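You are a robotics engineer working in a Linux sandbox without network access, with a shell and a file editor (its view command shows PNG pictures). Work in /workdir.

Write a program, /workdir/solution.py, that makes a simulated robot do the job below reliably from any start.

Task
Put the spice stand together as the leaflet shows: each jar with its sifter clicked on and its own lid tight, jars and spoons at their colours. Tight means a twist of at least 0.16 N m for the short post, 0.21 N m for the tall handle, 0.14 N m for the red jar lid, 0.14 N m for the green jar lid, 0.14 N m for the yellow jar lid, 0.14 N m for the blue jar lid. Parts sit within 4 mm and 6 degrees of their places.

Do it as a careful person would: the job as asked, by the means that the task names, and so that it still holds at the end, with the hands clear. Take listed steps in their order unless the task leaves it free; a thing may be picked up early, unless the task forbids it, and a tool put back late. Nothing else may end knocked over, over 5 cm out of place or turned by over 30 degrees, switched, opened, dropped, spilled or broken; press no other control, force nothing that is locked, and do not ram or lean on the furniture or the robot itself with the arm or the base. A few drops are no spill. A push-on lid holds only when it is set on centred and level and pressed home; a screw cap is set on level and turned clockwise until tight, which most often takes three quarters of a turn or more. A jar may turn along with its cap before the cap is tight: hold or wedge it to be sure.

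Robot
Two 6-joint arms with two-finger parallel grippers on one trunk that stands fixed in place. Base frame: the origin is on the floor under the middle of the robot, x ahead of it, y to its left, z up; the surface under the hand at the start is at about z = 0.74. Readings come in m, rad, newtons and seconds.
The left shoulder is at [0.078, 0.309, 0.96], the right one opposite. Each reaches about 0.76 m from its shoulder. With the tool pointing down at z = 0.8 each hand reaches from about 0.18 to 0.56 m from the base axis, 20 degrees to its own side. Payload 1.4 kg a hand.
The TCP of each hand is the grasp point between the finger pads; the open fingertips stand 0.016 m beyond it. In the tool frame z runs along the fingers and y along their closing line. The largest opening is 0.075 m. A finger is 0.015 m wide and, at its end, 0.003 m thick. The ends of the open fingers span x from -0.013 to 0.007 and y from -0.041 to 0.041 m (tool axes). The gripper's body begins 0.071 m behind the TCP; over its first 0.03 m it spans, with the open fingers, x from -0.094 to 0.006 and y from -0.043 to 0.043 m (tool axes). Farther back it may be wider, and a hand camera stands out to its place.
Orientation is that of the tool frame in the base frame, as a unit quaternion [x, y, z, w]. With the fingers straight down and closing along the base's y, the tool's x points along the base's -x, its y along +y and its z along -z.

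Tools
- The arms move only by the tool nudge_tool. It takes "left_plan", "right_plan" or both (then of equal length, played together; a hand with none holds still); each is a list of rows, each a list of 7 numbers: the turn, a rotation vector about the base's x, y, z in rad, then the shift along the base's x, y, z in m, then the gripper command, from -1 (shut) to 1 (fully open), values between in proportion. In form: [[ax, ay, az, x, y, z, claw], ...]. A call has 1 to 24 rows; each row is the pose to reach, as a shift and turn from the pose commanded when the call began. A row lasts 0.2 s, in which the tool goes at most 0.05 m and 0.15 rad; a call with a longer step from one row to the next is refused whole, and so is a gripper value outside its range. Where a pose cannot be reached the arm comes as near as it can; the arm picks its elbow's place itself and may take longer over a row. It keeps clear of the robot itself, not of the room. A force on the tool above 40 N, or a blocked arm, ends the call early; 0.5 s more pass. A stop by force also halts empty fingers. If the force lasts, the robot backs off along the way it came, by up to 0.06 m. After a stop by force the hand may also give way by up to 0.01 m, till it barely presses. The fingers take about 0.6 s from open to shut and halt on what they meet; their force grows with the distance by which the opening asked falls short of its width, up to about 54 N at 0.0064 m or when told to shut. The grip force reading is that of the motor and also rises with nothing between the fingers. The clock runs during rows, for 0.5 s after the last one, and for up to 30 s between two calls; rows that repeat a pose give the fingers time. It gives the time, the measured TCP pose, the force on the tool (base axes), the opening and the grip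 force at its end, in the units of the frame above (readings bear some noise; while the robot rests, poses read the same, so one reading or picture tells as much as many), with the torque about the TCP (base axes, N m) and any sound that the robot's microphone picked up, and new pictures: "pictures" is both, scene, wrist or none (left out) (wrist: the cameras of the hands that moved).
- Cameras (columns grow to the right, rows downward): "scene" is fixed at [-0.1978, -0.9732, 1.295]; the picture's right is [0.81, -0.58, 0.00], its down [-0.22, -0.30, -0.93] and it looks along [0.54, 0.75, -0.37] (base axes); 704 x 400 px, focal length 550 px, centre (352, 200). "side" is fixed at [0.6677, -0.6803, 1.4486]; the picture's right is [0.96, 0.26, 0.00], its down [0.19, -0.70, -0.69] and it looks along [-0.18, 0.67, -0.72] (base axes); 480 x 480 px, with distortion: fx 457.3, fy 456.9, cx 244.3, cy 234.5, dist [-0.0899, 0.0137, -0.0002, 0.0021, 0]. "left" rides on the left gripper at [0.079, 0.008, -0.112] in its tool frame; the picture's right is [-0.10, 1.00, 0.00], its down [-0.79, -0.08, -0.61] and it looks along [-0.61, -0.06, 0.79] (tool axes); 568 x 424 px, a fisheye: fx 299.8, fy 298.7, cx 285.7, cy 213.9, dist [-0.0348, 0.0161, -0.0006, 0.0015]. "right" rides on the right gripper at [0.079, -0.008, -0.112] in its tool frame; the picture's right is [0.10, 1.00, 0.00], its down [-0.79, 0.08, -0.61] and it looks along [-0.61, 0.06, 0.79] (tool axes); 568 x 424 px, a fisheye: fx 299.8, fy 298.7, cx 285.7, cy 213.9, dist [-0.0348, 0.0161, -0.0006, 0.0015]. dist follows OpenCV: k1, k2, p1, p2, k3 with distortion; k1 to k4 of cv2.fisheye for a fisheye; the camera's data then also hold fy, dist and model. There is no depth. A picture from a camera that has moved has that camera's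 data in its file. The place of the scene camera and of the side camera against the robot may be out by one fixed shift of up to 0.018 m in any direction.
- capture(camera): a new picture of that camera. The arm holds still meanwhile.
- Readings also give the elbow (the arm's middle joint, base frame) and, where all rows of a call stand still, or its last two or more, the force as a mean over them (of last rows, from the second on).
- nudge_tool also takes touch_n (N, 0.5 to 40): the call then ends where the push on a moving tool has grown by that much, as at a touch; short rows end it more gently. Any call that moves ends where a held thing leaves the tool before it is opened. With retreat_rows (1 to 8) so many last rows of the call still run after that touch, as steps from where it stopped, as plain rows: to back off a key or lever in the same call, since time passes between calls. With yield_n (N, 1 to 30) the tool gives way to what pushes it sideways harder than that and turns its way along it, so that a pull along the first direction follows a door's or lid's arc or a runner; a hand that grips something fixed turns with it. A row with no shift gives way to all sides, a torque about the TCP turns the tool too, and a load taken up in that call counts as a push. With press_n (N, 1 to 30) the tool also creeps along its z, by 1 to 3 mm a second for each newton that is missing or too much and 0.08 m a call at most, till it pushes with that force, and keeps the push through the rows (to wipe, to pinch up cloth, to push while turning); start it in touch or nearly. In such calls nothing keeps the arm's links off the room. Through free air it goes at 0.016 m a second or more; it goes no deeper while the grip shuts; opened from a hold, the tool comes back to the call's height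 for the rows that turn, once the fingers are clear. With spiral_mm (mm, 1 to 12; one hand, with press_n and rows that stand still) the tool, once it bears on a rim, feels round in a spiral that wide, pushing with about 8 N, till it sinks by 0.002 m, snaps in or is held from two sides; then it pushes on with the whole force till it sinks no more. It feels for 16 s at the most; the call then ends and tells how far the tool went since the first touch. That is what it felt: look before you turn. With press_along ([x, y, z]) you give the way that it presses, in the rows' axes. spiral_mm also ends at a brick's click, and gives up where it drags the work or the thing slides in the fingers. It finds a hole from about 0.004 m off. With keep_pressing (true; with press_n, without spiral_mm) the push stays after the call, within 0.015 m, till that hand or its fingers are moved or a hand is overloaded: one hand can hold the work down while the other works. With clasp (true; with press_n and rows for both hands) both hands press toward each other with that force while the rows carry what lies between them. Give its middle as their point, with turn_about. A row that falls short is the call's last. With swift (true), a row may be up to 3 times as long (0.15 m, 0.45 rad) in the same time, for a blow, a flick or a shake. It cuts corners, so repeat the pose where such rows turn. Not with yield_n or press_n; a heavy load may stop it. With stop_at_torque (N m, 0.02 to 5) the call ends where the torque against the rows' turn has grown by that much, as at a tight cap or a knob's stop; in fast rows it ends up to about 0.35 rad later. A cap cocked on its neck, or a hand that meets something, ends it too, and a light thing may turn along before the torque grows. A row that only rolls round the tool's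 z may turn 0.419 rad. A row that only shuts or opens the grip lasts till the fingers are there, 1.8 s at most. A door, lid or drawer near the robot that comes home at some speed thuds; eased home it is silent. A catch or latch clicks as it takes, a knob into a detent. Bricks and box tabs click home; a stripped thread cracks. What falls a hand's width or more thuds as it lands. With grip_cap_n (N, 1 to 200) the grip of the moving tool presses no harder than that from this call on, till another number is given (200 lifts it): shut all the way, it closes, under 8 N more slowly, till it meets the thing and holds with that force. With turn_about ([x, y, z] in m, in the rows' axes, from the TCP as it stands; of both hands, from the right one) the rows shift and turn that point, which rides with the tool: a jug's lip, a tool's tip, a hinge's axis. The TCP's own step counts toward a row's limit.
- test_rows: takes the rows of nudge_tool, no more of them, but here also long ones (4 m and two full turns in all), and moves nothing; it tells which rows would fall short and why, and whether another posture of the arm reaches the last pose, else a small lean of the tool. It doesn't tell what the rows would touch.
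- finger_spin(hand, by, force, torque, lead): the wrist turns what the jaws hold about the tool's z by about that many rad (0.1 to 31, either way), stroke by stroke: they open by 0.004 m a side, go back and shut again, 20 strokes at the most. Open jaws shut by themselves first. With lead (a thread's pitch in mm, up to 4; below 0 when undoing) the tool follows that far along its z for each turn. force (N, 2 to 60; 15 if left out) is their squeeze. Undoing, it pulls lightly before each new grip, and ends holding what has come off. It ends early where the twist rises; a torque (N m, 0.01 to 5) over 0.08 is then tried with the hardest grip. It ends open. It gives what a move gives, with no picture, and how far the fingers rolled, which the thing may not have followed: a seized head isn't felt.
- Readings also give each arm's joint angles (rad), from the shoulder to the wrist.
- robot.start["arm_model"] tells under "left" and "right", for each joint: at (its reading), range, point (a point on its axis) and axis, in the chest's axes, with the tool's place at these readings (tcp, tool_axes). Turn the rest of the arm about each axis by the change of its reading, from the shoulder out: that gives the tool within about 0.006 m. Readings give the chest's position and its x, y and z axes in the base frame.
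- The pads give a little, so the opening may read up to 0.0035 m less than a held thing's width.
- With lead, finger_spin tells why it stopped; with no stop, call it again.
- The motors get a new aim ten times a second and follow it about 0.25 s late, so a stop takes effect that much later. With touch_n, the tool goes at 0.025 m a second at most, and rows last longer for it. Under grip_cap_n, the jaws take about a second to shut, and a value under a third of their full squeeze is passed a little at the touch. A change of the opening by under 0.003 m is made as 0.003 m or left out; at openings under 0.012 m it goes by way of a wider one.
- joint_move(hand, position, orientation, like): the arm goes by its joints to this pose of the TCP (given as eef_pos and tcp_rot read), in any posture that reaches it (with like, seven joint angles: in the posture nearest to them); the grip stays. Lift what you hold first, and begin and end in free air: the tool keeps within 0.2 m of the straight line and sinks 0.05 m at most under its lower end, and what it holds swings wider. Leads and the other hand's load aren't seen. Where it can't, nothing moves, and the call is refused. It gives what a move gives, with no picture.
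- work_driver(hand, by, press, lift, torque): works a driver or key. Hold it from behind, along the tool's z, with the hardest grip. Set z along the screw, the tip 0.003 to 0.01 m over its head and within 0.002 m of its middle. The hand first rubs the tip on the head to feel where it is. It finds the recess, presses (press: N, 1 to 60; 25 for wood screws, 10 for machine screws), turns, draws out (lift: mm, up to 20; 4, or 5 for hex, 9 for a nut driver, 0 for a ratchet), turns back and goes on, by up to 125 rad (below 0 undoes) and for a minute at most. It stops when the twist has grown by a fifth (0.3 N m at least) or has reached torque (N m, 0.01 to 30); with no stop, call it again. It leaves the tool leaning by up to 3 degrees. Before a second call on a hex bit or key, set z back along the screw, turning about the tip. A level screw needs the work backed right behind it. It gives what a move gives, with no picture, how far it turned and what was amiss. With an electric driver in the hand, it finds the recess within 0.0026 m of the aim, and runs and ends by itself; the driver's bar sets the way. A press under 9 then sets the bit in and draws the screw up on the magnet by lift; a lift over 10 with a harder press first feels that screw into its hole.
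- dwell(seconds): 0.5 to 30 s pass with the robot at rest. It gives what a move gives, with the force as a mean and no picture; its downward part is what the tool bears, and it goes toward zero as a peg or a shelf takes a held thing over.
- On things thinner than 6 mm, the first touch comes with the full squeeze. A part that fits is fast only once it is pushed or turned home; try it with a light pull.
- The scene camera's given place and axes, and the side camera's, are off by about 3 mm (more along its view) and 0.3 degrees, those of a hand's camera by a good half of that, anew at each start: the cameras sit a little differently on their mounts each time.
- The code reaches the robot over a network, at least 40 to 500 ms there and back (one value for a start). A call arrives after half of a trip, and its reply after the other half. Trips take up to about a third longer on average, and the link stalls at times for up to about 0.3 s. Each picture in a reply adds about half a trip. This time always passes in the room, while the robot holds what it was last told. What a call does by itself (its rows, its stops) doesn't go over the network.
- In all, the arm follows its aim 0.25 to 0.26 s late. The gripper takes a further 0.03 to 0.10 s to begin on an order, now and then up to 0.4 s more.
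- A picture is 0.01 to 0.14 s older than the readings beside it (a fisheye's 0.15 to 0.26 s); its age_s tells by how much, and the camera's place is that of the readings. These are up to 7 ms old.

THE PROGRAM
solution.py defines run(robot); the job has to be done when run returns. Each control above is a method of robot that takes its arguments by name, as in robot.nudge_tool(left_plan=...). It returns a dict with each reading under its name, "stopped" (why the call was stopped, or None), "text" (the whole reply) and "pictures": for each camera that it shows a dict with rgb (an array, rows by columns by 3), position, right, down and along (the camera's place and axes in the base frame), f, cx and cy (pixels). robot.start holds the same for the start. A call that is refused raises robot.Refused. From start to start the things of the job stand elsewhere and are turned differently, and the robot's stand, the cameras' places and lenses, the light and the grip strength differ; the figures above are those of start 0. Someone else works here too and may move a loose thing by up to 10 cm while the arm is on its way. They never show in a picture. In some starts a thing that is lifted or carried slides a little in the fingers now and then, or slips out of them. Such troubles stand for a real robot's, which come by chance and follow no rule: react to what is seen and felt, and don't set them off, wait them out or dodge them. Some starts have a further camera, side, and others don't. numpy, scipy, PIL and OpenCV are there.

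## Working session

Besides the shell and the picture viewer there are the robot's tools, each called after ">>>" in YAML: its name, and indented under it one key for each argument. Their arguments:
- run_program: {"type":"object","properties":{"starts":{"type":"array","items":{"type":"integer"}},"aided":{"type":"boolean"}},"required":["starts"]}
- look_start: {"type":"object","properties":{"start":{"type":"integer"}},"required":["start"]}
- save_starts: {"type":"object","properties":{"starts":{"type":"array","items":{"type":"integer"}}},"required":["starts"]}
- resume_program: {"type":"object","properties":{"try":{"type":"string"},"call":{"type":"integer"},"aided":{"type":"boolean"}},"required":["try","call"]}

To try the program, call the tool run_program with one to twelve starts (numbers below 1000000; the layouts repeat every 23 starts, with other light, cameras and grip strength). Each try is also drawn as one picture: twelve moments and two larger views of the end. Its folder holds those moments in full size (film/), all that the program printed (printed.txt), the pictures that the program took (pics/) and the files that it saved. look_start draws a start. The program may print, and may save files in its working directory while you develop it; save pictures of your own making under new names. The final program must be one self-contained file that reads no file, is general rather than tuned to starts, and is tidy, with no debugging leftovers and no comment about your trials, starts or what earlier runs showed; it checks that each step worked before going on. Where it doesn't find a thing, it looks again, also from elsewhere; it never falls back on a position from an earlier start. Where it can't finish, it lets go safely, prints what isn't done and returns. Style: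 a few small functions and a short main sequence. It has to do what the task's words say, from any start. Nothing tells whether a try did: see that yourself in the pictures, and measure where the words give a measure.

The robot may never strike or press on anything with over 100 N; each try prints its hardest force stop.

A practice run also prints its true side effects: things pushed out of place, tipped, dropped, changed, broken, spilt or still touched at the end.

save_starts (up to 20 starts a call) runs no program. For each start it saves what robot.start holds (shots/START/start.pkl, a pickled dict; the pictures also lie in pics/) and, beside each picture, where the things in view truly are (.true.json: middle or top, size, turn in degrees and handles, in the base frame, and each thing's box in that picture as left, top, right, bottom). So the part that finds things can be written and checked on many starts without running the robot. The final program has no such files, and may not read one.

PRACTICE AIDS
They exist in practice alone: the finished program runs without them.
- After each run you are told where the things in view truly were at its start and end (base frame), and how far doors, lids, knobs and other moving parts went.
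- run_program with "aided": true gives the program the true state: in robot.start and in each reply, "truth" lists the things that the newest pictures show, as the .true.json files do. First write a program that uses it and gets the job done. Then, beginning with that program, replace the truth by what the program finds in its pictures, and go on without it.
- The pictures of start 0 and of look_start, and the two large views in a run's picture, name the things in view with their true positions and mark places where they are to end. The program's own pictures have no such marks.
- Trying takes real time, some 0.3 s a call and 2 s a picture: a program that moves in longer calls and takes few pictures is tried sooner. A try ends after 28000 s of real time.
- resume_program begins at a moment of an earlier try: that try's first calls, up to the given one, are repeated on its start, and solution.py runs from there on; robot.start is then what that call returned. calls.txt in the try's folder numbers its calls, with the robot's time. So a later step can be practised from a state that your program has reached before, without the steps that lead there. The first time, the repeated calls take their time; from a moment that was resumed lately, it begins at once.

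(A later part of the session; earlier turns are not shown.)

View /workdir/runs/059_start151/film.png

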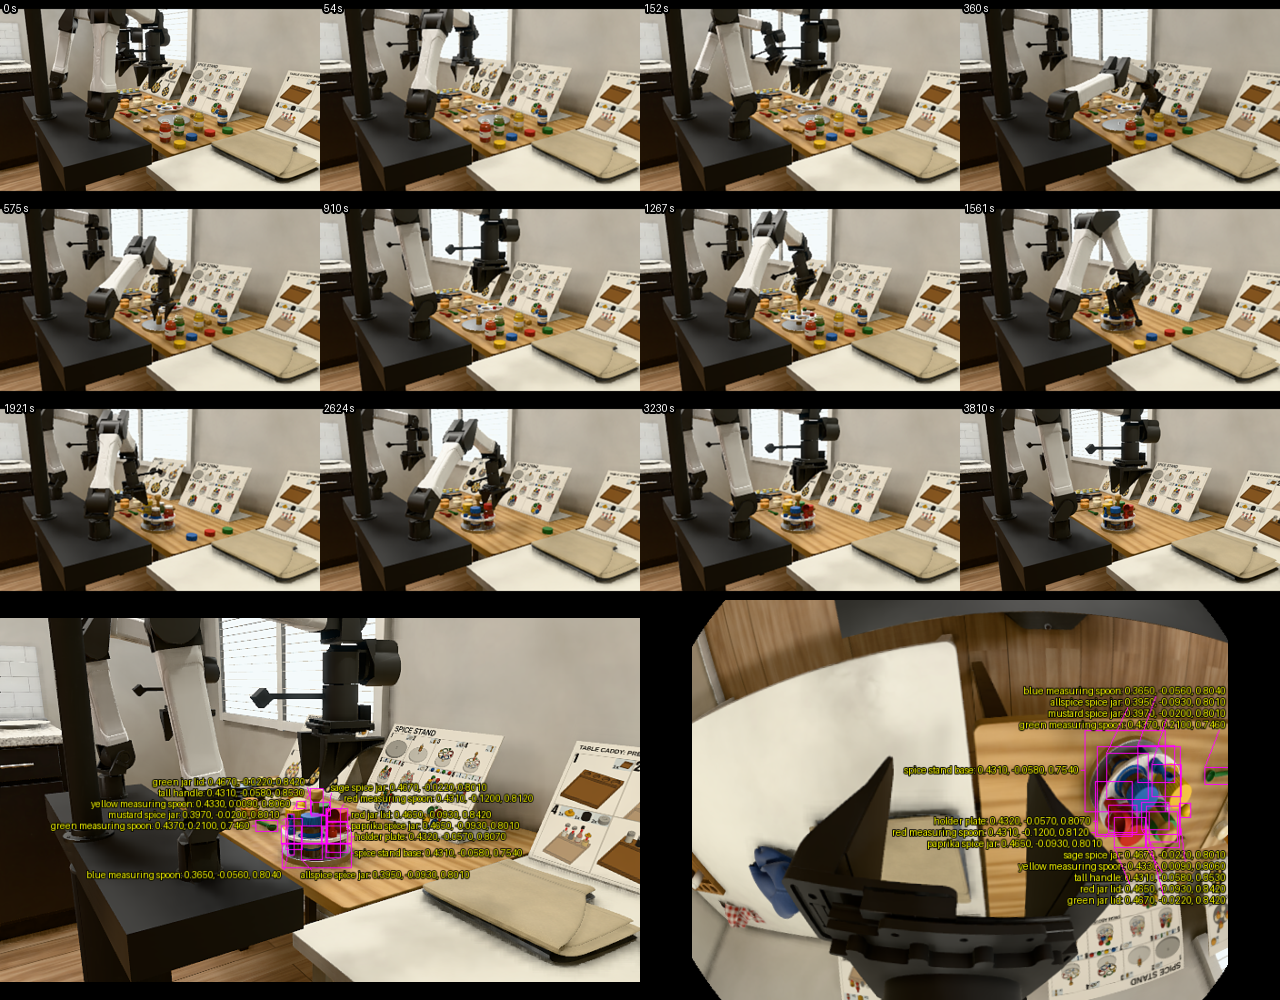

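```bash
cd /workdir; ls runs/059_start151; cat runs/059_start151/printed.txt; wc -l src/*; cat src/h_job.py
```

```text
calls.txt
film
film.png
pics
printed.txt
solution.py
the plate does not enter its seat
no hand can bring the green spoon to its place
no hand can bring the green spoon to its place
no hand can bring the green spoon to its place
no hand can bring the green spoon to its place
no hand can bring the green spoon to its place
no hand can bring the green spoon to its place
no hand can bring the green spoon to its place
no hand can bring the green spoon to its place
no hand can bring the green spoon to its place
no hand can bring the green spoon to its place
no hand can bring the green spoon to its place
no hand can bring the green spoon to its place
no hand can bring the green spoon to its place
no hand can bring the green spoon to its place
Not done: green spoon
   141 src/a_geometry.py
   233 src/b_parts.py
   164 src/c_vision.py
   323 src/d_scene.py
   154 src/e_arm.py
   500 src/f_plan.py
   354 src/g_hands.py
   409 src/h_job.py
  2278 total


# ---------------------------------------------------------------- joining the parts

Thread = namedtuple("Thread", "tight pitch grip step")      # step: half degrees by which it is twisted on at the end
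THREADS = {"post": Thread(0.16, 1.25 * MM, 50, 8), "handle": Thread(0.21, 1.25 * MM, 50, 8),
           "lid": Thread(0.14, 4 * MM, 60, 14)}
SUNFLOWER = polar(np.sqrt(np.arange(16)), 2.4 * np.arange(16))


class Fitter(Cell):
    """Sets parts into their seats, screws them tight and clicks them home."""

    def probe(self, arm, over, spread):
        """Dabs the held part onto its seat at one spot after another, till it goes in."""
        part = arm.load
        fit, foot, drift, jams = FITS[part.kind], part.local[:3, 3], np.zeros(3), 0

        def spot():
            return (inv(part.place) @ part.pose)[:3, 3]

        def bear(spots, shares):
            if arm.push(over(np.array(spots)), np.outer(shares, -fit.push * Z), foot):
                raise Trouble(f"the {part.name} meets something")

        rim = fit.mouth
        for aside in SUNFLOWER * fit.spacing * spread:
            hop = [aside + drift + (rim + rise * MM) * Z for rise in (5, 5, 5, 3.5, 2, 0.5, -1, -2)]
            bear([spot() * [1, 1, 0] + hop[0] * Z, *hop], [0, 0, 0, 0, 0, 0, 0.2, 0.6, 1])
            drift += 0.3 * (aside - spot()) * [1, 1, 0]
            step = 4 * MM
            while spot()[2] < rim - 1.3 * MM:
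                rim, level = spot()[2], spot() * [0.5, 0.5, 0]
                bear(level + np.outer(np.linspace(rim, max(rim - step, fit.rest - 2 * MM), 4), Z), np.ones(4))
                step = min(2 * step, 12 * MM)
            rim = spot()[2]
            jams += rim < fit.mouth - 7 * MM
            if rim < fit.rest + fit.slack or jams > 3:
                break
        return rim < fit.rest + fit.slack

    def enter(self, arm):
        """Lowers the held part into its seat, feeling for it in ever wider circles."""
        part = arm.load
        mouth, rest, slack, *_ = FITS[part.kind]
        tool = self.spin_for(arm, part.place @ shift(rest * Z), mouth - rest + 0.015)

        def over(spot):
            return part.place @ shift(spot) @ self.fitted(arm, tool)

        self.descend(arm, part, lambda: over((mouth + 0.015) * Z))
        for k, spread in enumerate((1, 1.45, 1.9, 1.25)):
            arm.glide(over((mouth + 6 * MM) * Z), 0.3)
            self.check_load(arm)
            arm.settle(over((mouth + 4 * MM) * Z), part.local[:3, 3], 1.2 * MM)
            entered = self.probe(arm, over, spread)
            self.scene.jostle(part)
            seen = self.check_load(arm)
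            arm.relax()
            miss = (inv(part.place) @ part.pose)[:3, 3]
            if entered and seen >= 0.4 - 0.1 * k and norm(miss[:2]) < 4 * MM and miss[2] < (rest + slack + mouth) / 2:
                return
        raise Trouble(f"the {part.name} does not enter its seat")

    def insert(self, arm):
        """Leaves the held part in its seat. One that slips from the fingers right over it may have fallen in."""
        part = arm.load
        mouth, rest, slack, *_ = FITS[part.kind]
        for hand in self.arms:
            hand.snapped = False
        try:
            self.enter(arm)
        except Trouble:
            if arm.gap > arm.width - 5 * MM or norm((inv(part.place) @ part.pose)[:2, 3]) > 0.01:
                raise
        rest *= part.kind != "spoon"
        yaw = about(Z, rotvec(inv(part.place) @ part.pose)[2] * (not part.round))
        self.scene.put(part, part.place @ shift(rest * Z) @ yaw, part.holder, sigma(1.5, 6, 0.6, 2))
        part.seated = True
        self.let_go(arm, arm.width)
        if not (part.socketed or self.sits(arm, part, min(rest + slack + 3 * MM, mouth - 1.5 * MM))):
            part.seated = False
            raise Trouble(f"the {part.name} does not sit in its place")

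    def sits(self, arm, part, height):
        """Whether pictures, if need be from several sides, show a part level in its seat and under this height."""
        def good():
            miss = inv(part.seat) @ part.local
            return miss[2, 3] < height and norm(miss[:2, 3]) < 5 * MM and miss[2, 2] > np.cos(6 * DEG)

        seen = self.look(arm, part)
        if seen < 0.5 or not good():
            self.scene.loosen(part, sigma(1.5, 5, 0.8, 2.5))
            seen = max(seen, self.inspect(part, good))
        if seen < 0.42:
            part.seated, part.lost = False, True
        return part.seated and good()

    def wind(self, arm, part, tool, span, reserve):
        """Turns the gripped part clockwise by up to this angle. Gives the angle reached, and whether the part has
        stood up to the torque that makes it tight: four times with a reserve for the friction in the joints,
        or twice with a large one."""
        (tight, pitch, _, step), press = THREADS[part.kind], PRESSES[part.kind]
        angles = np.arange(0, span + 8 * DEG, 0.5 * DEG)
        sinks = np.minimum(angles * pitch / (2 * np.pi), max((part.local - part.seat)[2, 3], 0))
        path = part.pose @ shift(np.outer(-sinks, Z)) @ about(Z, -angles) @ tool
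        point, end = apply(inv(tool), tool[2, 3] * Z), len(path) - 16

        def reached():
            return norm(rotvec(inv(path) @ arm.pose)).argmin()

        def holds():
            strain = 0
            for _ in range(8):
                if strain >= 4 or reached() + step >= len(path):
                    break
                if arm.push(path[[reached() + step]], -press * Z, point):
                    raise Trouble(f"the {part.name} cannot be turned")
                if (torque := arm.moment(part.middle)) < 0.6 * tight + 0.05:
                    break
                strain += sum(torque > tight + extra for extra in (reserve, 0.18))
            return strain >= 4

        firm = holds()
        for _ in range(8):
            if firm or reached() > end - 12:
                break
            stopped = arm.push(path[reached():end + 1:14][:22], -press * Z, point, stop_at_torque=0.13)
            firm = (stopped or arm.moment(part.middle) > tight) and holds()
        part.local = part.local @ shift(-sinks[reached()] * Z)
        return angles[reached()], firm

    def screw(self, part):
        """Turns a part clockwise, stroke by stroke, till it is tight. A lid is pressed down hard meanwhile,
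        so that its jar stays put."""
        arm, tool, width, span, cost = self.planner.stroke(part)
        if cost == np.inf:
            raise Trouble(f"no hand can turn the {part.name}")
        self.reach_for(arm, part, tool, width)
        opening, thread, turned = arm.opening, THREADS[part.kind], 0
        length = FITS[part.kind].rest / thread.pitch * 2 * np.pi
        for _ in range(int((length + 3 * np.pi) / span) + 3):
            arm.settle(part.pose @ tool, within=1.3 * MM)
            arm.jaws(0, thread.grip)
            if abs(arm.gap - width) > 4.5 * MM:
                raise Trouble(f"the {part.name} is not gripped well")
            angle, firm = self.wind(arm, part, tool, span, 0.1 if turned < length + np.pi else 0.06)
            turned += angle
            arm.relax()
            arm.jaws(opening)
            self.scene.jostle(part)
            if firm:
                self.scene.loosen(self.scene.base, sigma(0, 1, 2, 0))
                self.let_go(arm, width)
                if self.sits(arm, part, 3 * MM):
                    return
                break
            back = np.linspace(-angle, 0, int(angle / (7 * DEG)) + 2)
            arm.drive(ik(arm.side, part.pose @ about(Z, back) @ tool)[0], 1)
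            self.look(arm, part)
        raise Trouble(f"the {part.name} does not go down tight")

    def press(self, part):
        """Presses on a sifter with the shut fingertips, harder and harder, till it is heard to snap home."""
        arm, tool, _, _, cost = self.planner.stroke(part, "press", [0])
        if cost == np.inf:
            raise Trouble(f"no hand can press on the {part.name}")
        arm.jaws(0, GRIPS["press"][3])
        self.descend(arm, part, lambda: part.pose @ shift(0.02 * Z) @ tool)
        arm.settle(part.pose @ shift(0.004 * Z) @ tool, 16 * MM * Z, 1.3 * MM)
        for force in (3, 14, 20, 25, 30, 34, 38, 42):
            if arm.push([part.pose @ tool], -force * Z, 16 * MM * Z) or arm.snapped or norm(arm.force) > 34:
                break
        arm.relax()
        arm.glide(shift(0.03 * Z) @ arm.pose)
        arm.jaws(OPEN)
        self.scene.jostle(part)

    def click(self, part):
        """Clicks a sifter home. One that stays silent under two different presses has to be set on anew."""
        for tried in range(3):
            if any(arm.snapped for arm in self.arms):
                return
            if tried < 2:
                self.press(part)
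                self.planner.whim += 2
        part.seated = False
        raise Trouble(f"the {part.name} does not click")

    def stands(self, part):
        """Whether pictures from several sides show a spoon upright in its socket. They tell how it is turned."""
        scene, doubt = self.scene, sigma(2, 6, 0.5, 1.5)
        scene.jostle(part)
        views = self.close_views(part)
        pose = scene.best_fit(part, part.place @ about(Z, circle(12)), views, (sigma(2, 12, 0.5, 1), doubt / 2))
        scene.put(part, pose, part.holder, doubt)
        support = sum(scene.absorb(view, part).get(part, 0.5) - 0.5 for view in views)
        miss = inv(part.seat) @ part.local
        part.seated = support > 0 and miss[2, 3] < 4 * MM and miss[2, 2] > np.cos(6 * DEG)
        part.lost = not part.seated
        return part.seated

    def swivel(self, part):
        """Takes a spoon lightly by its bowl, sets it upright and turns it outward, as far as one stroke goes.
        Gives whether it went all the way with a finger flat on its rim, which squares it better than pictures can."""
        arm, tool, width, span, cost = self.planner.swivel(part)
        if cost == np.inf:
            raise Trouble(f"no hand can turn the {part.name}")
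        before = part.skew
        self.reach_for(arm, part, tool, width)
        arm.jaws(0, 6)
        if abs(arm.gap - width) > 4.5 * MM:
            raise Trouble(f"the {part.name} is not gripped well")
        span += np.angle(np.exp(1j * (part.skew - before)))
        now = inv(part.place) @ part.pose
        yaws = np.arctan2(now[1, 0], now[0, 0]) + np.linspace(0, span, int(abs(span) / (6 * DEG)) + 2)
        upright = part.place @ shift(now[2, 3] * Z) @ about(Z, yaws)
        arm.drive(ik(arm.side, upright @ inv(part.pose) @ arm.pose)[0], 0.7)
        self.scene.put(part, upright[-1], part.holder, sigma(2, 6, 0.5, 1))
        self.let_go(arm, width)
        return width < 1.5 * part.radius and abs(part.skew) < DEG

    def face(self, part):
        """Turns a spoon in its socket till its bowl is seen to open outward."""
        leeway = 0
        for _ in range(6):
            if not self.stands(part):
                self.stale = True
                raise Trouble(f"the {part.name} does not stand in its socket")
            if abs(part.skew) < leeway:
                return
            leeway = (7 if self.swivel(part) else 2.5) * DEG
        raise Trouble(f"the {part.name} does not face outward")


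# ---------------------------------------------------------------- the job

class Job(Fitter):
    """Follows the leaflet part by part, and starts a part anew where something goes wrong."""

    def next_move(self, part):
        """The next move that brings a part nearer to its seat, and whether it ends there."""
        mouth, rest, *_ = FITS[part.kind]
        for yaws in self.planner.facings() if part.kind == "plate" else [[0]]:
            seats = [shift(part.seat[:3, 3]) @ about(Z, yaw) for yaw in yaws]
            goals = [part.holder.pose @ seat @ shift(rest * Z) for seat in seats]
            if move := self.planner.next_move(part, goals, mouth - rest + 0.015):
                for seat, goal in zip(seats, goals):
                    if move.goal is goal:
                        part.seat = seat
                        return move, True
                return move, False
        raise Trouble(f"no hand can bring the {part.name} to its place")

    def fetch(self, part):
        """Gets a part into a hand that can seat it, clearing the way and changing the grip as needed."""
        for _ in range(8):
            if self.stale or not (part.found and part.holder.found):
                self.search()
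            if not (part.found and part.holder.found):
                raise Trouble(f"the {part.name} or its place is not in sight")
            move, last = self.next_move(part)
            if last:
                self.pick(move)
                return move.arm
            self.carry_out(move)
        raise Trouble(f"the {part.name} gets no nearer to its place")

    def berth(self):
        """Slides a base that stands too far off for the work to where the hands reach all round it."""
        for _ in range(8):
            if self.stale or not self.scene.base.found:
                self.search()
            if not self.scene.base.found or remoteness(self.scene.base.middle) < 0.465:
                return
            if not (move := self.planner.berth()):
                raise Trouble("the base cannot be brought nearer")
            self.carry_out(move)

    def make_room(self, parts):
        """Moves those parts that lie too far off, or will lie too near the stand, to where a hand can take them."""
        base, planner = self.scene.base, self.planner
        for _ in range(10):
            if self.stale:
                self.search()
            hemmed = [part for part in parts
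                      if base.found and part.found and part.loose and planner.hemmed(part, part.pose)]
            moves = (planner.clearing(part, [(base.middle, base.radius + 0.03)], 0) for part in hemmed)
            if not (move := next(filter(None, moves), None)):
                return
            self.carry_out(move)

    def mount(self, part):
        if not (part.seated or part.socketed):
            self.insert(self.fetch(part))
        if self.stale:
            self.search()
        if part.kind in THREADS:
            self.screw(part)
        elif part.kind == "sifter":
            self.click(part)
        elif part.kind == "spoon":
            self.face(part)
        if part.holder.kind == "jar":
            self.scene.put(part, part.place, part.holder, sigma(1, 0, 0.3, 1))
        part.done = True

    def free(self, arm):
        """Gets a hand out of touch with everything."""
        arm.reset()
        arm.bias *= 0
        if arm.load and arm.gap < arm.width - 5 * MM:
            arm.load.lost, arm.load, self.stale = True, None, True
        if not arm.load and arm.opening == 0:
            arm.jaws(min(arm.gap + 2 * PLAY, OPEN))
        for _ in range(4):
            if self.planner.gap(arm, arm.joints[None], arm.gap)[0] < 0.012:
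                exits = shift(np.outer([0.02, 0.012, 0], Z)) @ arm.pose @ shift(np.outer([0, -0.012, -0.02], Z))
                q, spare = ik(arm.side, exits)
                arm.glide(exits[(self.planner.gap(arm, q, arm.gap) - (spare < 0)).argmax()], 0.3)

    def put_away(self, arm):
        """Puts the held part back on the table, from where it has to be found afresh."""
        part = arm.load
        spots = self.planner.spots(part, [(self.scene.base.middle, 0.1)], 8)
        spots.insert(0 if arm.origin[2, 3] < TABLE + 0.03 else len(spots), arm.origin)
        for over in (0, 0.008, 0.02, 0.04):
            costs = [self.spins(arm, shift(over * Z) @ spot, 0.03)[1].min() // 3 for spot in spots]
            if min(costs) < 30:
                break
        self.set_down(arm, spots[np.argmin(costs + self.planner.whim * self.planner.random.random(len(costs)))], over)
        part.evidence, self.stale = 0, True

    def recover(self):
        """Frees the hands, finds what has moved, and puts down what is held."""
        for arm in self.arms:
            self.free(arm)
        if self.stale:
            self.search()
        for arm in self.arms:
            if arm.load:
                self.put_away(arm)
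        self.upset = False

    def attempt(self, step, *parts):
        """Tries a step several times, each time in a somewhat different way."""
        self.suspects = set()
        for k in range(7):
            self.planner.whim = 0.5 * k
            try:
                if self.upset:
                    self.recover()
                return step(*parts)
            except (Trouble, self.robot.Refused, ValueError) as trouble:
                print(trouble)
                self.upset = True
                self.stale |= k % 3 == 2
        return None

    def ease(self, part):
        """How hard it is to take a part as things lie; the easiest goes first."""
        return self.planner.holds(part, part.pose).min() if part.found else np.inf

    def complete(self, step):
        """Does one step of the leaflet. Gives whether all its parts are done."""
        later = sum(self.scene.steps[self.scene.steps.index(step) + 1:], [])
        for _ in range(2):
            self.stale |= any(part.vague for part in self.scene.all)
            self.attempt(self.make_room, later)
            waiting = [part for part in step if not part.done]
            while waiting:
                waiting.sort(key=self.ease)
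                self.attempt(self.mount, waiting.pop(0))
            if all(part.done for part in step):
                return True
        return False

    def park(self):
        for arm in self.arms:
            arm.opening = OPEN
            self.travel(arm, lookout(arm, *PARK))

    def release(self):
        """Lowers a part that cannot be put away till it rests on something, and lets go of it there."""
        for arm in self.arms:
            if arm.load:
                height = apply(arm.load.pose, arm.load.shape.skin)[:, 2].min() - TABLE
                arm.push(between(arm.pose, shift(-height * Z) @ arm.pose, 20), 0 * Z, touch_n=18)
                self.let_go(arm, arm.width)
        self.park()

    def leave(self):
        """Ends with the hands empty and clear of the table."""
        self.attempt(self.park)
        if self.upset:
            self.upset = False
            self.attempt(self.release)


def run(robot):
    job = Job(robot)
    job.attempt(job.survey)
    job.attempt(job.berth)
    for step in job.scene.steps:
        if not job.complete(step):
            break
    job.leave()
    missing = [part.name for step in job.scene.steps for part in step if not part.done]
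    print("Not done: " + ", ".join(missing) if missing else "The spice stand is put together.")
```

```bash
cd /workdir; cat src/f_plan.py
```

```text
# ---------------------------------------------------------------- planning

SHELF_FRONT, SHELF_TOP = 0.16, 0.86      # the robot's own stand
SKY = TABLE + JAR_TOP + 0.015            # over this height nothing that lies loose can be met
AROUND = (0, 15, 28, 36, 44, 53, 65, 77, 90, 105, 120, 131, 138, 145)
GRIPS = {   # places along the axis as (height, radius, cost), the tool's tilts, depths of the pads, grip force
    "base": ([(23, 3.9, 0)], (0, 15, 30, 42), (12,), 50),
    "post": ([(6, 13.5, 1.5), (13, 13.5, 0.3), (21, 13.5, 0), (30, 13.5, 0), (53, 3.9, 1.5)], AROUND, (15, 9, 3), 40),
    "handle": ([(7, 11, 1.5), (36, 7.4, 0.2), (46, 7.4, 0), (56, 7.3, 0), (84, 15, 1)], AROUND, (13, 8, 3), 40),
    "plate": ([(16, 9.7, 0)], (0, 12, 24, 36, 46), (11,), 45),
    "jar": ([(45, 23, 1), (64, 23, 0), (86, 18, 0.6)], (0, 12, 24, 35, 45, 55, 66, 78), (11, 6), 30),
    "sifter": ([(5, 18.5, 0)], (0, 10, 20, 30, 40, 48), (15.5, 13.5, 12), 25),
    "lid": ([(12, 22.9, 0)], (0, 10, 20, 30, 40, 48), (14, 11, 8), 35),
    "spoon": ([(58, 5.25, 0)], (48, 55, 62, 69, 76, 90), (15, 13, 11), 30),
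    "press": ([(8.7, 0, 0)], (0, 10, 20, 30, 40), (16, 17, 18, 19), 40)}
SPINS = about(Z, circle(24))
PLAY = 5 * MM        # the least room beside each open finger
Grips = namedtuple("Grips", "tools widths costs points blind")
Move = namedtuple("Move", "arm part grip tool goal")
Stroke = namedtuple("Stroke", "arm tool width span cost")
Fit = namedtuple("Fit", "mouth rest slack push spacing")    # mouth, rest: heights where a part enters and is let go
FITS = {kind: Fit(*np.multiply(sizes, [MM, MM, MM, 1, MM])) for kind, *sizes in (
    ("post", 12, 5, 4, 2, 0.55), ("plate", 20, 0, 5, 0.5, 0.8), ("handle", 12, 5, 4, 2, 0.6),
    ("jar", 48, 0, 6, 1.5, 1.1), ("sifter", 6, 1.5, 2, 1.5, 0.55), ("lid", 18.7, 5.5, 7, 1.5, 0.7),
    ("spoon", 62, 15, 10, 0.3, 0.85))}
PRESSES = {"post": 3, "handle": 3, "sifter": 30, "lid": 25}     # newtons downward while a part is worked


def blindness(part, tool, width):
    """The cost of seeing little of a tall part, above all of its lower half, when it is held so."""
    eye = apply(tool, EYE)
    points = part.shape.outline(eye)[:, :3]
    points = points[~hidden(points, eye, part.shape.rods) & ~screened(points, eye, tool, width)]
    lower = (points[:, 2] < part.height / 2).sum()
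    return 0 if part.height < 0.05 else 3 * max(1 - lower / 20, 0) ** 2 if len(points) > 17 else np.inf


@cache
def grips(kind, colour, use=None):
    """The ways to hold a part: tool poses in its frame, by grip and by spin about the gripped axis."""
    part, (places, tilts, depths, _) = Part(kind, colour), GRIPS[use or kind]
    part.parent = namedtuple("Origin", "pose")(np.eye(4))
    tilts = {*(-t for t in tilts), *(t for t in tilts if kind != "spoon" or t > 65)}    # or the fingers meet its bowl
    rows = []
    for centre in SOCKETS.values() if kind == "plate" else [np.zeros(3)]:
        for height, radius, cost in places:
            for tilt in sorted(tilts):
                for depth in np.minimum(depths, 11 if kind == "post" and radius < 4 else 99):   # or its stud pops out
                    point, width = centre + height * MM * Z, 2 * radius * MM
                    tools = shift(point) @ SPINS @ tool_pose(np.zeros(3), 0, tilt * DEG) @ shift(-depth * MM * Z)
                    balls = hand_balls(0, width)
                    gap = (part.distance(apply(tools, balls[:, :3])) - balls[:, 3]).min(1)
                    costs = np.where(gap > -0.4 * MM, cost + 0.004 * depth ** 2, np.inf)
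                    if np.isfinite(costs).any():
                        rows.append((tools, width, costs, point, [blindness(part, tools[0], width)]))
    return Grips(*map(np.array, zip(*rows)))


@cache
def pinches(colour):
    """Tool poses, in a spoon's frame, that take its bowl from above by its depth or its width, and their openings."""
    length, r = np.multiply(SPOONS[colour], MM)
    spin, tilt, depth = (a.ravel() for a in np.meshgrid(circle(4), np.arange(-3, 4) * 14 * DEG, [12.5, 15.5]))
    flat = np.abs(np.sin(spin)) > 0.5
    points = np.outer(np.where(flat, 4.5 * MM - r / 2, 3 * MM), X) + (length - r) * Z
    return tool_pose(points, spin, tilt) @ shift(np.outer(-depth * MM, Z)), np.where(flat, r, 2 * r)


def patch(parts):
    """The borders of the piece of table on which these parts lie."""
    points = np.vstack([apply(part.pose, part.shape.skin) for part in parts])[:, :2].astype(np.float32)
    return ConvexHull(cv2.approxPolyDP(cv2.convexHull(points), 0.004, True)[:, 0]).equations


def remoteness(points):
    """How far points lie from the nearer shoulder, seen from above."""
    return np.min([norm((points - shoulder(side))[..., :2]) for side in (1, -1)], 0)


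def outside(borders, points):
    return points[..., :2] @ borders[:, :2].T + borders[:, 2]


def own_gap(side, centres, radii):
    """How far balls keep from the robot's shelf, the arm's mount and the other arm where it is parked."""
    shelf = np.maximum(centres[..., 0] - SHELF_FRONT, centres[..., 2] - SHELF_TOP)
    mount = np.maximum(norm((centres - shoulder(side))[..., :2]) - 0.06, centres[..., 2] - 1.0)
    other = norm(centres - [0.22, -0.34 * side, 1.08]) - 0.135
    return (np.min([shelf, mount, other], 0) - radii).min(-1) - 0.005


def aim_gap(arm, q, opening, press=0):
    """The same for the pose that has to be commanded to get these joint angles and this push downward.
    The robot also stops where a joint stays too far behind its aim."""
    ahead = -press * GIVE * jacobian(arm.side, q, fk(arm.side, q)[..., :3, 3])[..., 2, :] if press else 0 * q
    q = q - arm.error[:6] + ahead
    return np.min([own_gap(arm.side, *arm_balls(arm.side, q, opening)) - 0.004 - 0.0002 * press,
                   margin(q) + 0.02, 0.34 - np.abs(ahead).max(-1)], 0)


class Planner:
    """Finds holds, free spots and ways that keep the arms clear of everything. Only the patch of table
    within the hull is known to be free."""

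    def __init__(self, scene):
        self.scene, self.hull, self.taboo = scene, np.array([[0, 0, -1.0]]), []
        self.random, self.whim, self.ghosts = np.random.default_rng(0), 0, []

    def fixed_gap(self, arm, centres, radii):
        """How far balls keep from the table, from what may stand around the patch, and from the robot."""
        height, beyond = centres[..., 2] - self.scene.table.pose[2, 3], outside(self.hull, centres) - 0.025
        slope = (height[..., None] - 1.7 * beyond) / 2
        around = np.where(self.hull[:, 0] > 0.35, slope, np.maximum(slope, height[..., None] - 0.045)).min(-1)
        room = np.minimum(np.where(beyond.max(-1) > 0, around, 1), height) - radii
        return np.minimum(room.min(-1), own_gap(arm.side, centres, radii))

    @staticmethod
    def part_gaps(parts, centres, radii):
        """How far balls keep from each of the parts, up to 25 mm."""
        gaps = np.full((*centres.shape[:-2], len(parts)), 0.025)
        low, high = centres.min(-2) - 0.07, centres.max(-2) + 0.07
        for k, part in enumerate(parts):
            close = ((low < part.middle + part.reach) & (high > part.middle - part.reach)).all(-1)
            points = centres[close]
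            near = norm(points - part.middle) < part.reach + radii + 0.025
            gap = np.full(near.shape, np.inf)
            gap[near] = part.distance(points[near])
            gaps[close, k] = np.minimum((gap - radii).min(-1), 0.025)
        return gaps

    @staticmethod
    def balls(arm, q, opening):
        """Centres and radii of the arm and its load."""
        centres, radii = arm_balls(arm.side, q, opening)
        if not arm.load:
            return centres, radii
        skin = apply(fk(arm.side, q) @ arm.load.local, arm.load.shape.skin)
        return np.concatenate([centres, skin], -2), np.r_[radii, np.zeros(skin.shape[-2])]

    def gap(self, arm, q, opening):
        """How far the arm and its load keep from everything."""
        centres, radii = self.balls(arm, q, opening)
        gaps = self.part_gaps([part for part in self.scene.known if part is not arm.load], centres, radii)
        return np.min([self.fixed_gap(arm, centres, radii), aim_gap(arm, q, opening), gaps.min(-1, initial=1)], 0)

    def depth(self, arm, q):
        """How far the arm or its load reaches down under the SKY."""
        centres, radii = self.balls(arm, q, OPEN)
        return np.maximum(SKY - (centres[..., 2] - radii).min(-1), 0)

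    def shortfall(self, arm, tools, widths):
        """How far back from these tool poses the hand has to stay for its open fingers to clear the table."""
        tips = hand_balls(arm.side, widths + 2 * PLAY)[..., np.r_[0:3, len(FINGER):len(FINGER) + 3], :]
        low = (apply(tools, tips[..., :3])[..., 2] - tips[..., 3]).min(-1) - self.scene.table.pose[2, 3]
        return np.maximum(1 * MM - low, 0) / np.maximum(-tools[..., 2, 2], 0.2)

    def rate(self, arm, part, tools, widths, rise, clearing=5, press=0, leeway=0):
        """The cost of having the hand on a part at these tool poses; each loose part in the way adds to it."""
        ways = np.stack([tools, tools @ shift(-0.025 * Z), tools @ shift(-0.06 * Z), shift(rise * Z) @ tools], 1)
        q, spare = ik(arm.side, ways)
        others = [other for other in self.scene.known if other is not part] + self.ghosts
        costs = np.full(len(tools), np.inf)
        ok = np.flatnonzero(spare.min(1) > 0.07 - 13 * leeway)
        ok = ok[self.fixed_gap(arm, *arm_balls(arm.side, q[ok, 0], widths[ok])) > -0.3 * MM - leeway]
        for way, force in ((0, 0), (2, 0), (0, press))[:3 if press else 2]:
            ok = ok[aim_gap(arm, q[ok, way], widths[ok] + 2 * PLAY * (not force), force) > -leeway]
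        centres, radii = arm_balls(arm.side, q[ok], widths[ok, None] + 2 * PLAY)
        body = slice(2 * len(FINGER), None)
        fixed = self.fixed_gap(arm, centres[..., body, :], radii[body]).min(1)
        gaps = self.part_gaps(others, centres, radii).min(1)
        blocked = (gaps < 0.5 * MM - leeway) & np.array([other.loose for other in others], bool)
        least = np.minimum(fixed, np.where(blocked, 1, gaps).min(1, initial=1))
        costs[ok] = (np.where(least > 0.5 * MM - leeway, 0, np.inf) + np.maximum(1 - least / 0.008, 0) ** 2
                     + np.where(blocked, clearing, 0).sum(1) + 6 * np.maximum(0.3 - spare[ok].min(1), 0)
                     + 0.8 * (1 + tools[ok, 2, 2]) + 3 * tools[ok, 2, 1] ** 2
                     + (self.shortfall(arm, tools[ok], widths[ok]) / (3 * MM)) ** 2)
        return costs

    def holds(self, part, pose, rise=0.03, clearing=5, use=None, press=0):
        """The cost of each arm, grip and spin on a part at this pose."""
        ways = grips(part.kind, part.colour, use)
        own = ways.costs
        if part.spins(pose) and part.parent is not part.holder:
            own = np.broadcast_to(own.min(1, keepdims=True), own.shape)
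        costs = np.full((2, *own.shape), np.inf)
        grip, spin = np.nonzero(np.isfinite(own))
        for k, arm in enumerate(self.scene.arms):
            tools = pose @ ways.tools[grip, spin]
            costs[k, grip, spin] = self.rate(arm, part, tools, ways.widths[grip], rise, clearing, press)
        others = [other for other in self.scene.known if other is not part]
        skin = apply(pose, part.shape.skin)
        crowding = 1 - self.part_gaps(others, skin[None], np.zeros(len(skin))).min(initial=0.025) / 0.025
        return costs + own / 2 + crowding + self.whim * self.random.random((2, len(own), 1))

    def stroke(self, part, use=None, spans=range(2, 16)):
        """The hold that best works a seated part, and the clockwise angle by which it can turn it at a time."""
        ways = grips(part.kind, part.colour, use)
        costs = self.holds(part, part.pose, 0.005, np.inf, use, PRESSES[part.kind]) + 8 * (1 + ways.tools[..., 2, 2])
        costs[:, ways.widths < ways.widths.max()] = np.inf
        worst = np.maximum.accumulate([np.roll(costs, step, 2) for step in range(16)])
        total = np.array([worst[span] + 20 / max(span, 1) for span in spans])
        span, k, grip, spin = np.unravel_index(total.argmin(), total.shape)
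        arm = self.scene.arms[k]
        return Stroke(arm, ways.tools[grip, spin], ways.widths[grip], spans[span] * 15 * DEG, total.min())

    def swivel(self, part):
        """The hold that best turns a spoon outward in its socket, and the angle by which it can turn it."""
        tools, widths = pinches(part.colour)
        angles = np.linspace(0, part.skew, int(abs(part.skew) / (12 * DEG)) + 2)
        upright = shift(part.place[:3, 3]) @ about(Z, np.angle(complex(*part.pose[:2, 0])))
        poses = ((upright @ about(Z, angles))[:, None] @ tools).reshape(-1, 4, 4)
        costs = np.array([self.rate(arm, part, poses, np.tile(widths, len(angles)), 0.005, np.inf, 0, MM)
                          for arm in self.scene.arms]).reshape(2, len(angles), -1)
        left = np.abs(angles - part.skew)[:, None]
        total = np.maximum.accumulate(costs, 1) + 3 * (left > 0) + 2 * left
        total += 4 * (1 + tools[:, 2, 2]) + 4.5 * (widths > widths.min())
        total[:, 0] = np.inf
        total += self.whim * self.random.random((2, 1, len(tools)))
        k, step, grip = np.unravel_index(total.argmin(), total.shape)
        return Stroke(self.scene.arms[k], tools[grip], widths[grip], angles[step], total.min())

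    def facings(self):
        """The turns of the plate on its post that best let the hands work at all lids and sockets,
        even if it ends up turned a little more or less."""
        model = Planner(Scene(self.scene.arms))
        scene, model.hull, yaws, costs = model.scene, self.hull, circle(24)[:6], []
        scene.put(scene.base, self.scene.post.pose @ inv(scene.post.seat), self.scene.table, np.zeros(6))
        for yaw in yaws:
            scene.plate.seat = shift(POST_TOP * Z) @ about(Z, yaw)
            for part in sum(scene.steps[:-1], []):
                scene.put(part, part.place, part.holder, np.zeros(6))
            works = [model.stroke(lid).cost for lid in scene.lids]
            works += [2 * model.holds(spoon, spoon.place @ shift(FITS["spoon"].rest * Z), 0.06, np.inf).min()
                      for spoon in scene.spoons]
            costs.append(np.minimum(works, 50).sum())
        return yaws[np.argsort(costs + 0.25 * (np.roll(costs, 1) + np.roll(costs, -1))), None] + circle(4)

    def hemmed(self, part, pose):
        """Whether no hand could take a part from here once the stand is built."""
        stand = Part("stand")
        stand.parent, self.ghosts = self.scene.base, [stand]
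        cost = self.holds(part, pose).min()
        self.ghosts = []
        return cost == np.inf

    def room(self, part, avoid):
        """How far each point of the GRID keeps from the other parts, the circles to avoid and the patch's borders."""
        free = (outside(self.hull, GRID).max(-1) < 0.02).astype(np.uint8)
        for other in self.scene.known:
< truncated lines 252-261 >
...moteness(GRID) - 0.4) - 0.06, 0)
        rests = [part.rest(False)] * (part.kind != "spoon")
        if part.long or part.lying:
            rests += [about(Z, yaw) @ part.rest(True) for yaw in circle(turns) + 0.2 + self.whim]
        for rest in rests:
            axis = apply(rest, np.outer(np.linspace(0, part.height, 5), Z))[:, :2]
            least = np.min([np.roll(room, steps, (0, 1)) for steps in np.rint(-axis / CELL).astype(int)], 0)
            merit = np.where(least > 0.01, least - awkward, -1)
            for _ in range(count):
                if merit.max() > -1:
                    point = GRID.reshape(-1, 3)[merit.argmax()]
                    merit[around(point, 0.06)] = -1
                    poses.append(self.scene.table.spot(point) @ rest)
        return poses

    def route(self, part, goals, rise, avoid):
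        """The cheapest chain of picks and set-downs that brings a part to one of the goals."""
        def node(pose, rise=0.03):
            costs = self.holds(part, pose, rise)
            puts = costs + ways.blind if pose[2, 2] > 0.7 else costs
            return pose, costs, puts.min(2, keepdims=True) if part.spins(pose) else puts

        def cost(chain):
            return sum(3 + (a[1] + b[2]).min() for a, b in zip(chain, chain[1:]))

        def cheapest(chains):
            return min(chains, key=cost)

        ways, moves = grips(part.kind, part.colour), []
        rolls = np.arange(3 if part.round and part.lying else 1) * 5 * DEG
        first = min(map(node, part.pose @ about(Z, rolls)), key=lambda start: start[1].min())
        ends = [node(goal, rise) for goal in goals]
        chain = cheapest([[first, end] for end in ends])
        for excess, count, turns in ((6.5, 5, 6), (20, 12, 12)):
            if cost(chain) > excess + first[1].min() + min(end[2].min() for end in ends):
                stops = [stop for stop in map(node, self.spots(part, avoid, count, turns)) if stop[1].min() < np.inf]
                tails = [cheapest([[stop, end] for end in ends]) for stop in stops]
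                tails += [cheapest([[stop, *tail] for tail in tails]) for stop in stops]
                chain = cheapest([chain] + [[first, *tail] for tail in tails])
        if not np.isfinite(cost(chain)):
            return []
        for a, b in zip(chain, chain[1:]):
            arm, grip, spin = np.unravel_index((a[1] + b[2]).argmin(), a[1].shape)
            last = b[1][arm, grip].argmin() if part.spins(b[0]) else spin
            tools = np.stack([a[0] @ ways.tools[grip, spin], b[0] @ ways.tools[grip, last]])
            moves.append((Move(self.scene.arms[arm], part, grip, inv(part.pose) @ tools[0], b[0]), tools))
        return moves

    def clearing(self, blocker, avoid, depth):
        """The next move that takes a part out of the way."""
        spots = self.spots(blocker, avoid, 4 if blocker.lying else 6) if depth < 2 else []
        spots = [spot for spot in spots if not self.hemmed(blocker, spot)] or spots
        return self.next_move(blocker, spots, 0.03, avoid, depth + 1) if spots else None

    def unblock(self, moves, rise, avoid, depth, room=0.5 * MM):
        """The first of these moves, or, where a part is in their way, the move that clears it."""
        base, blockers = self.scene.base, []
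        avoid = [*avoid, (base.middle, base.radius + 0.022)]
        for move, tools in moves:
            arm, part = move.arm, move.part
            others = [other for other in self.scene.known if other is not part and other.loose]
            width = 0 if move.grip is None else grips(part.kind, part.colour).widths[move.grip] + 2 * PLAY
            ways = [tools, shift(rise * Z) @ tools, tools @ shift(-0.025 * Z), tools @ shift(-0.06 * Z)]
            q = ik(arm.side, np.vstack(ways))[0]
            gaps = self.part_gaps(others, *arm_balls(arm.side, q, width)).min(0)
            skin = apply(move.goal, part.shape.skin)
            blockers += [other for other, gap in zip(others, gaps) if min(gap, other.distance(skin).min()) < room]
            centres, radii = arm_balls(arm.side, q, OPEN)
            avoid += [(c, r) for row in centres for c, r in zip(row, radii) if c[2] - r < SKY]
            avoid.append((apply(move.goal, part.height / 2 * Z), part.reach))
        return self.clearing(blockers[0], avoid, depth) if blockers else moves[0][0]

    def next_move(self, part, goals, rise, avoid=(), depth=0):
        """The first move on a part's way to one of the goals: its own, or that of a part in the way."""
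        base = self.scene.base
        if moves := self.route(part, goals, rise, [*avoid, (base.middle, base.radius + 0.022)]):
            return self.unblock(moves, rise, avoid, depth)
        return self.pull(part) if remoteness(part.middle) > 0.55 and part.kind not in ("jar", "plate") else None

    def berth(self):
        """The next move that brings the base within easy reach: its own, or that of a part in its way."""
        base, others = self.scene.base, [part for part in self.scene.known if part is not self.scene.base]
        points = GRID[::3, ::3].reshape(-1, 3)
        inside = outside(self.hull, points).max(-1) < -0.06
        points = points[inside & (remoteness(points) < 0.44) & (points[:, 0] > 0.375)]
        steps = (points - base.middle) * [1, 1, 0]
        lanes = base.middle + np.linspace(0, 1, 6)[:, None] * steps[:, None]
        skins = [apply(part.pose, part.shape.skin) for part in others]
        gaps = np.array([norm((lanes[:, :, None] - skin)[..., :2]).min(-1) for skin in skins])
        blocked = gaps.min(-1) < np.minimum(gaps[..., 0] - 0.004, base.radius + 0.022)
        costs = 25 * norm(steps) + [{"plate": 99, "jar": 1.5}.get(part.kind, 1) for part in others] @ blocked
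        best = (costs + self.whim * self.random.random(len(costs))).argmin()
        avoid = [(point, base.radius + 0.025) for point in lanes[best]]
        if blocked[:, best].any():
            moves = (self.clearing(others[k], avoid, 0) for k in np.flatnonzero(blocked[:, best]))
            return next(filter(None, moves), None)
        goal, ways = shift(steps[best]) @ base.pose, grips("base", None)
        costs = self.holds(base, base.pose, 0.005) + self.holds(base, goal, 0.005)
        k, grip, spin = np.unravel_index(costs.argmin(), costs.shape)
        move = Move(self.scene.arms[k], base, grip, ways.tools[grip, spin], goal)
        return self.unblock([(move, np.stack([base.pose, goal]) @ move.tool)], 0.005, avoid, 0)

    def pull(self, part):
        """A move that draws a far part nearer with the shut fingertips. They hook over its far edge. Where they do not
        reach so far, they bear on its top beyond the middle, for a stroke that keeps them on it even if they slide."""
        yaw, pitch, roll, over = (a.ravel() * scale for scale, a in zip((DEG, DEG, DEG, MM), np.meshgrid(
            [-15, 0, 15], [35, 45, 55, 62, 67, 72], [-105, -90, -60, 0, 60, 90, 105], [-16, -9, -2, 6])))
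        height, radius, _ = np.array(min(GRIPS[part.kind][0], key=lambda place: place[2])) * MM
        top = apply(part.pose, height * Z) + radius * Z if part.lying else apply(part.pose, part.height * Z)
        beyond, shanks = np.maximum(radius + over, 4 * MM), np.flatnonzero(hand_balls(0, 0)[:, 2] == -6 * MM)
        others, best, least = [other for other in self.scene.known if other is not part], None, 90
        for arm in self.scene.arms:
            back = unit((shoulder(arm.side) - part.middle) * [1, 1, 0])
            spots = top + 0.003 * Z - np.outer(beyond, back)
            steps = shift(np.outer(1.6 * beyond if part.lying else beyond + 0.45 * radius, back))
            tools = tool_pose(spots, np.arctan2(-back[1], -back[0]) + yaw, pitch, roll) @ shift(-14.5 * MM * Z)
            ways = np.stack([tools, shift(0.015 * Z) @ tools, steps @ tools], 1)
            q, spare = ik(arm.side, ways)
            centres, radii = arm_balls(arm.side, q, 0)
            slant = (centres[:, 0, :, 2] - radii)[:, shanks].min(1) - top[2]
            blocked = self.part_gaps(others, centres, radii).min(1) < 0.008
            costs = (blocked @ [2 if other.loose else 99 for other in others] + 10 * np.maximum(0.2 - spare.min(1), 0)
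                     + np.abs(yaw) - 60 * slant + 2.5 * (over < 0) + 0.03 / beyond
                     + self.whim * self.random.random(len(yaw)))
            costs[(spare.min(1) < 0.05) | (np.minimum(self.fixed_gap(arm, centres, radii).min(1), slant) < 0.002)] = 99
            if costs.min() < least:
                k, least = costs.argmin(), costs.min()
                best = Move(arm, part, None, inv(part.pose) @ tools[k], steps[k] @ part.pose), ways[k]
        return best and self.unblock([best], 0.015, [], 0, 0.008)

    def vantages(self, part, count, arms=None):
        """Arms and tool poses that show a part closely, each from another side."""
        yaw, pitch, roll, back = (a.ravel() for a in np.meshgrid(
            [-0.6, 0, 0.6], [0, 0.35, 0.7, 1.0], [-1.6, -0.8, 0, 0.8, 1.6], [0.09, 0.12, 0.15, 0.19, 0.23]))
        options = []
        for arm in arms or [arm for arm in self.scene.arms if not arm.load]:
            heading = np.arctan2(*(part.middle - shoulder(arm.side))[1::-1])
            tools = tool_pose(part.middle, heading + yaw, pitch, roll) @ shift(np.outer(-back, Z))
            q, spare = ik(arm.side, tools)
            q = q[spare > 0.12]
            for tool in fk(arm.side, q[(self.gap(arm, q, OPEN) > 0.02) & (self.depth(arm, q) == 0)]):
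                eye = apply(tool, EYE)
                covered = hidden(apply(part.pose, part.shape.skin), eye, self.scene.rods(but=part)).mean()
                options.append([norm(eye - part.middle) / 0.08 + 6 * covered, unit(eye - part.middle), arm, tool])
        chosen = []
        while options and len(chosen) < count:
            _, sight, *place = min(options, key=lambda option: option[0])
            chosen.append(place)
            for option in options:
                option[0] += 4 * max(option[1] @ sight, 0) ** 2
        return chosen

    def descent(self, arm, tool):
        """Heights over a pose from which to look on the way down: first from the SKY, then from the pose."""
        rises = np.arange(0.02, self.depth(arm, ik(arm.side, tool)[0]) + 0.015, 0.01)
        q, spare = ik(arm.side, shift(np.outer(rises, Z)) @ tool)
        clear = self.gap(arm, q, arm.gap if arm.load else arm.opening) > 0.008
        return [*rises[(spare > 0.07) & clear][-1:], 0]


class Way:
    """A way for an arm to the joint angles in end that leads over or round everything, and keeps a jar upright."""

    def __init__(self, planner, arm, end):
        self.planner, self.arm, self.ends = planner, arm, np.array([arm.joints, end])
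        self.opening = arm.gap if arm.load else arm.opening
        self.jar = arm.load and arm.load.kind == "jar" and not arm.load.lying
        self.tools, self.rooms = fk(arm.side, self.ends), planner.gap(arm, self.ends, self.opening)
        self.limits = LIMITS.T + [[0.06, 0.06, 0.36, 0.06, 0.06, 0.06], [-0.06] * 6]
        self.clearance = 0.018

    def solve(self, tools):
        return np.clip(ik(self.arm.side, tools)[0], *self.limits)

    def tilts(self, tools):
        """The turns that would set the held jar upright."""
        axes = (tools @ self.arm.load.local)[..., :3, 2]
        return unit(np.cross(axes, Z)) * np.arccos(np.minimum(axes[..., 2:], 1))

    def level(self, q):
        """The nearest joint angles that tilt the jar no more than it is tilted at the ends."""
        if not self.jar:
            return q
        tools = fk(self.arm.side, q)
        tilts = self.tilts(tools)
        excess = unit(tilts) * np.maximum(norm(tilts) - norm(self.tilts(self.tools)).max(), 0)[..., None]
        return self.solve(frame(turn(excess) @ tools[..., :3, :3], tools[..., :3, 3]))

    def leg(self, a, b):
        rows = int(stride(*fk(self.arm.side, np.array([a, b]))) / (0.55 if self.arm.load else 0.72) + 1)
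        return np.vstack([a, self.level(np.linspace(a, b, 2 * rows + 1)[1:-1]), b])

    def free(self, *corners):
        """Whether the arm keeps its distance along these corners; near an end it keeps what it has there."""
        path = np.vstack([self.leg(a, b) for a, b in zip(corners, corners[1:])])
        tools = fk(self.arm.side, path)
        if self.jar and (norm(self.tilts(tools)).max() > norm(self.tilts(self.tools)).max() + 15 * DEG
                         or stride(tools[:-1], tools[1:]).max() > 1):
            return False
        gone = np.array([stride(end, tools) for end in self.tools])
        needed = np.minimum(self.clearance, (self.rooms[:, None] + self.clearance / 3 * gone).min(0) - 0.002)
        return (self.planner.gap(self.arm, path, self.opening) >= needed).all()

    def hop(self):
        """The lowest free way that goes up, across and down, if need be by the arm's own side."""
        A, B = self.tools
        across = stride(shift((B - A)[2, 3] * Z) @ A, B) > 1
        ups, downs = np.array([0, 0.03, 0.06, 0.1, 0.15]) + across * self.planner.depth(self.arm, self.ends)[:, None]
        aside = tool_pose([0.33, 0.2 * self.arm.side, 1.04], -0.35 * self.arm.side, 0.3)
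        for via in ([], [aside]):
            for up, down in sorted(((a, b) for a in ups for b in downs), key=sum):
                tools = [shift(up * Z) @ A] * int(up > 0) + via + [shift(down * Z) @ B] * int(down > 0)
                if self.free(*(corners := [self.ends[0], *map(self.solve, tools), self.ends[1]])):
                    return corners
        return None

    def wander(self):
        """Grows a tree of free legs from each end, till the two can be joined."""
        random, trees = self.planner.random, [[[q]] for q in self.ends]
        bounds = np.clip([self.ends.min(0) - 0.6, self.ends.max(0) + 0.6], *self.limits)
        for k in range(800):
            aim, own = random.uniform(*bounds), k % 2
            branch = min(trees[own], key=lambda b: norm(b[-1] - aim))
            branch = [*branch, self.level(branch[-1] + random.uniform(0.08, 0.6) * unit(aim - branch[-1]))]
            if self.free(*branch[-2:]):
                trees[own].append(branch)
                mate = min(trees[1 - own], key=lambda b: norm(b[-1] - branch[-1]))
                if self.free(branch[-1], mate[-1]):
                    return self.shorten(mate + branch[::-1] if own else branch + mate[::-1])
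        return None

    def shorten(self, corners):
        k = next((k for k in range(len(corners) - 1, 1, -1) if self.free(corners[0], corners[k])), 1)
        return corners[:1] + self.shorten(corners[k:]) if len(corners) > 1 else corners

    def path(self):
        for self.clearance, search in zip((0.018, 0.012, 0.015, 0.006), (self.hop, self.hop, self.wander, self.wander)):
            if corners := search():
                return np.vstack([self.leg(a, b)[::2] for a, b in zip(corners, corners[1:])])[1:]
        raise Trouble(f"no free way for the {self.arm.hand} arm")
```

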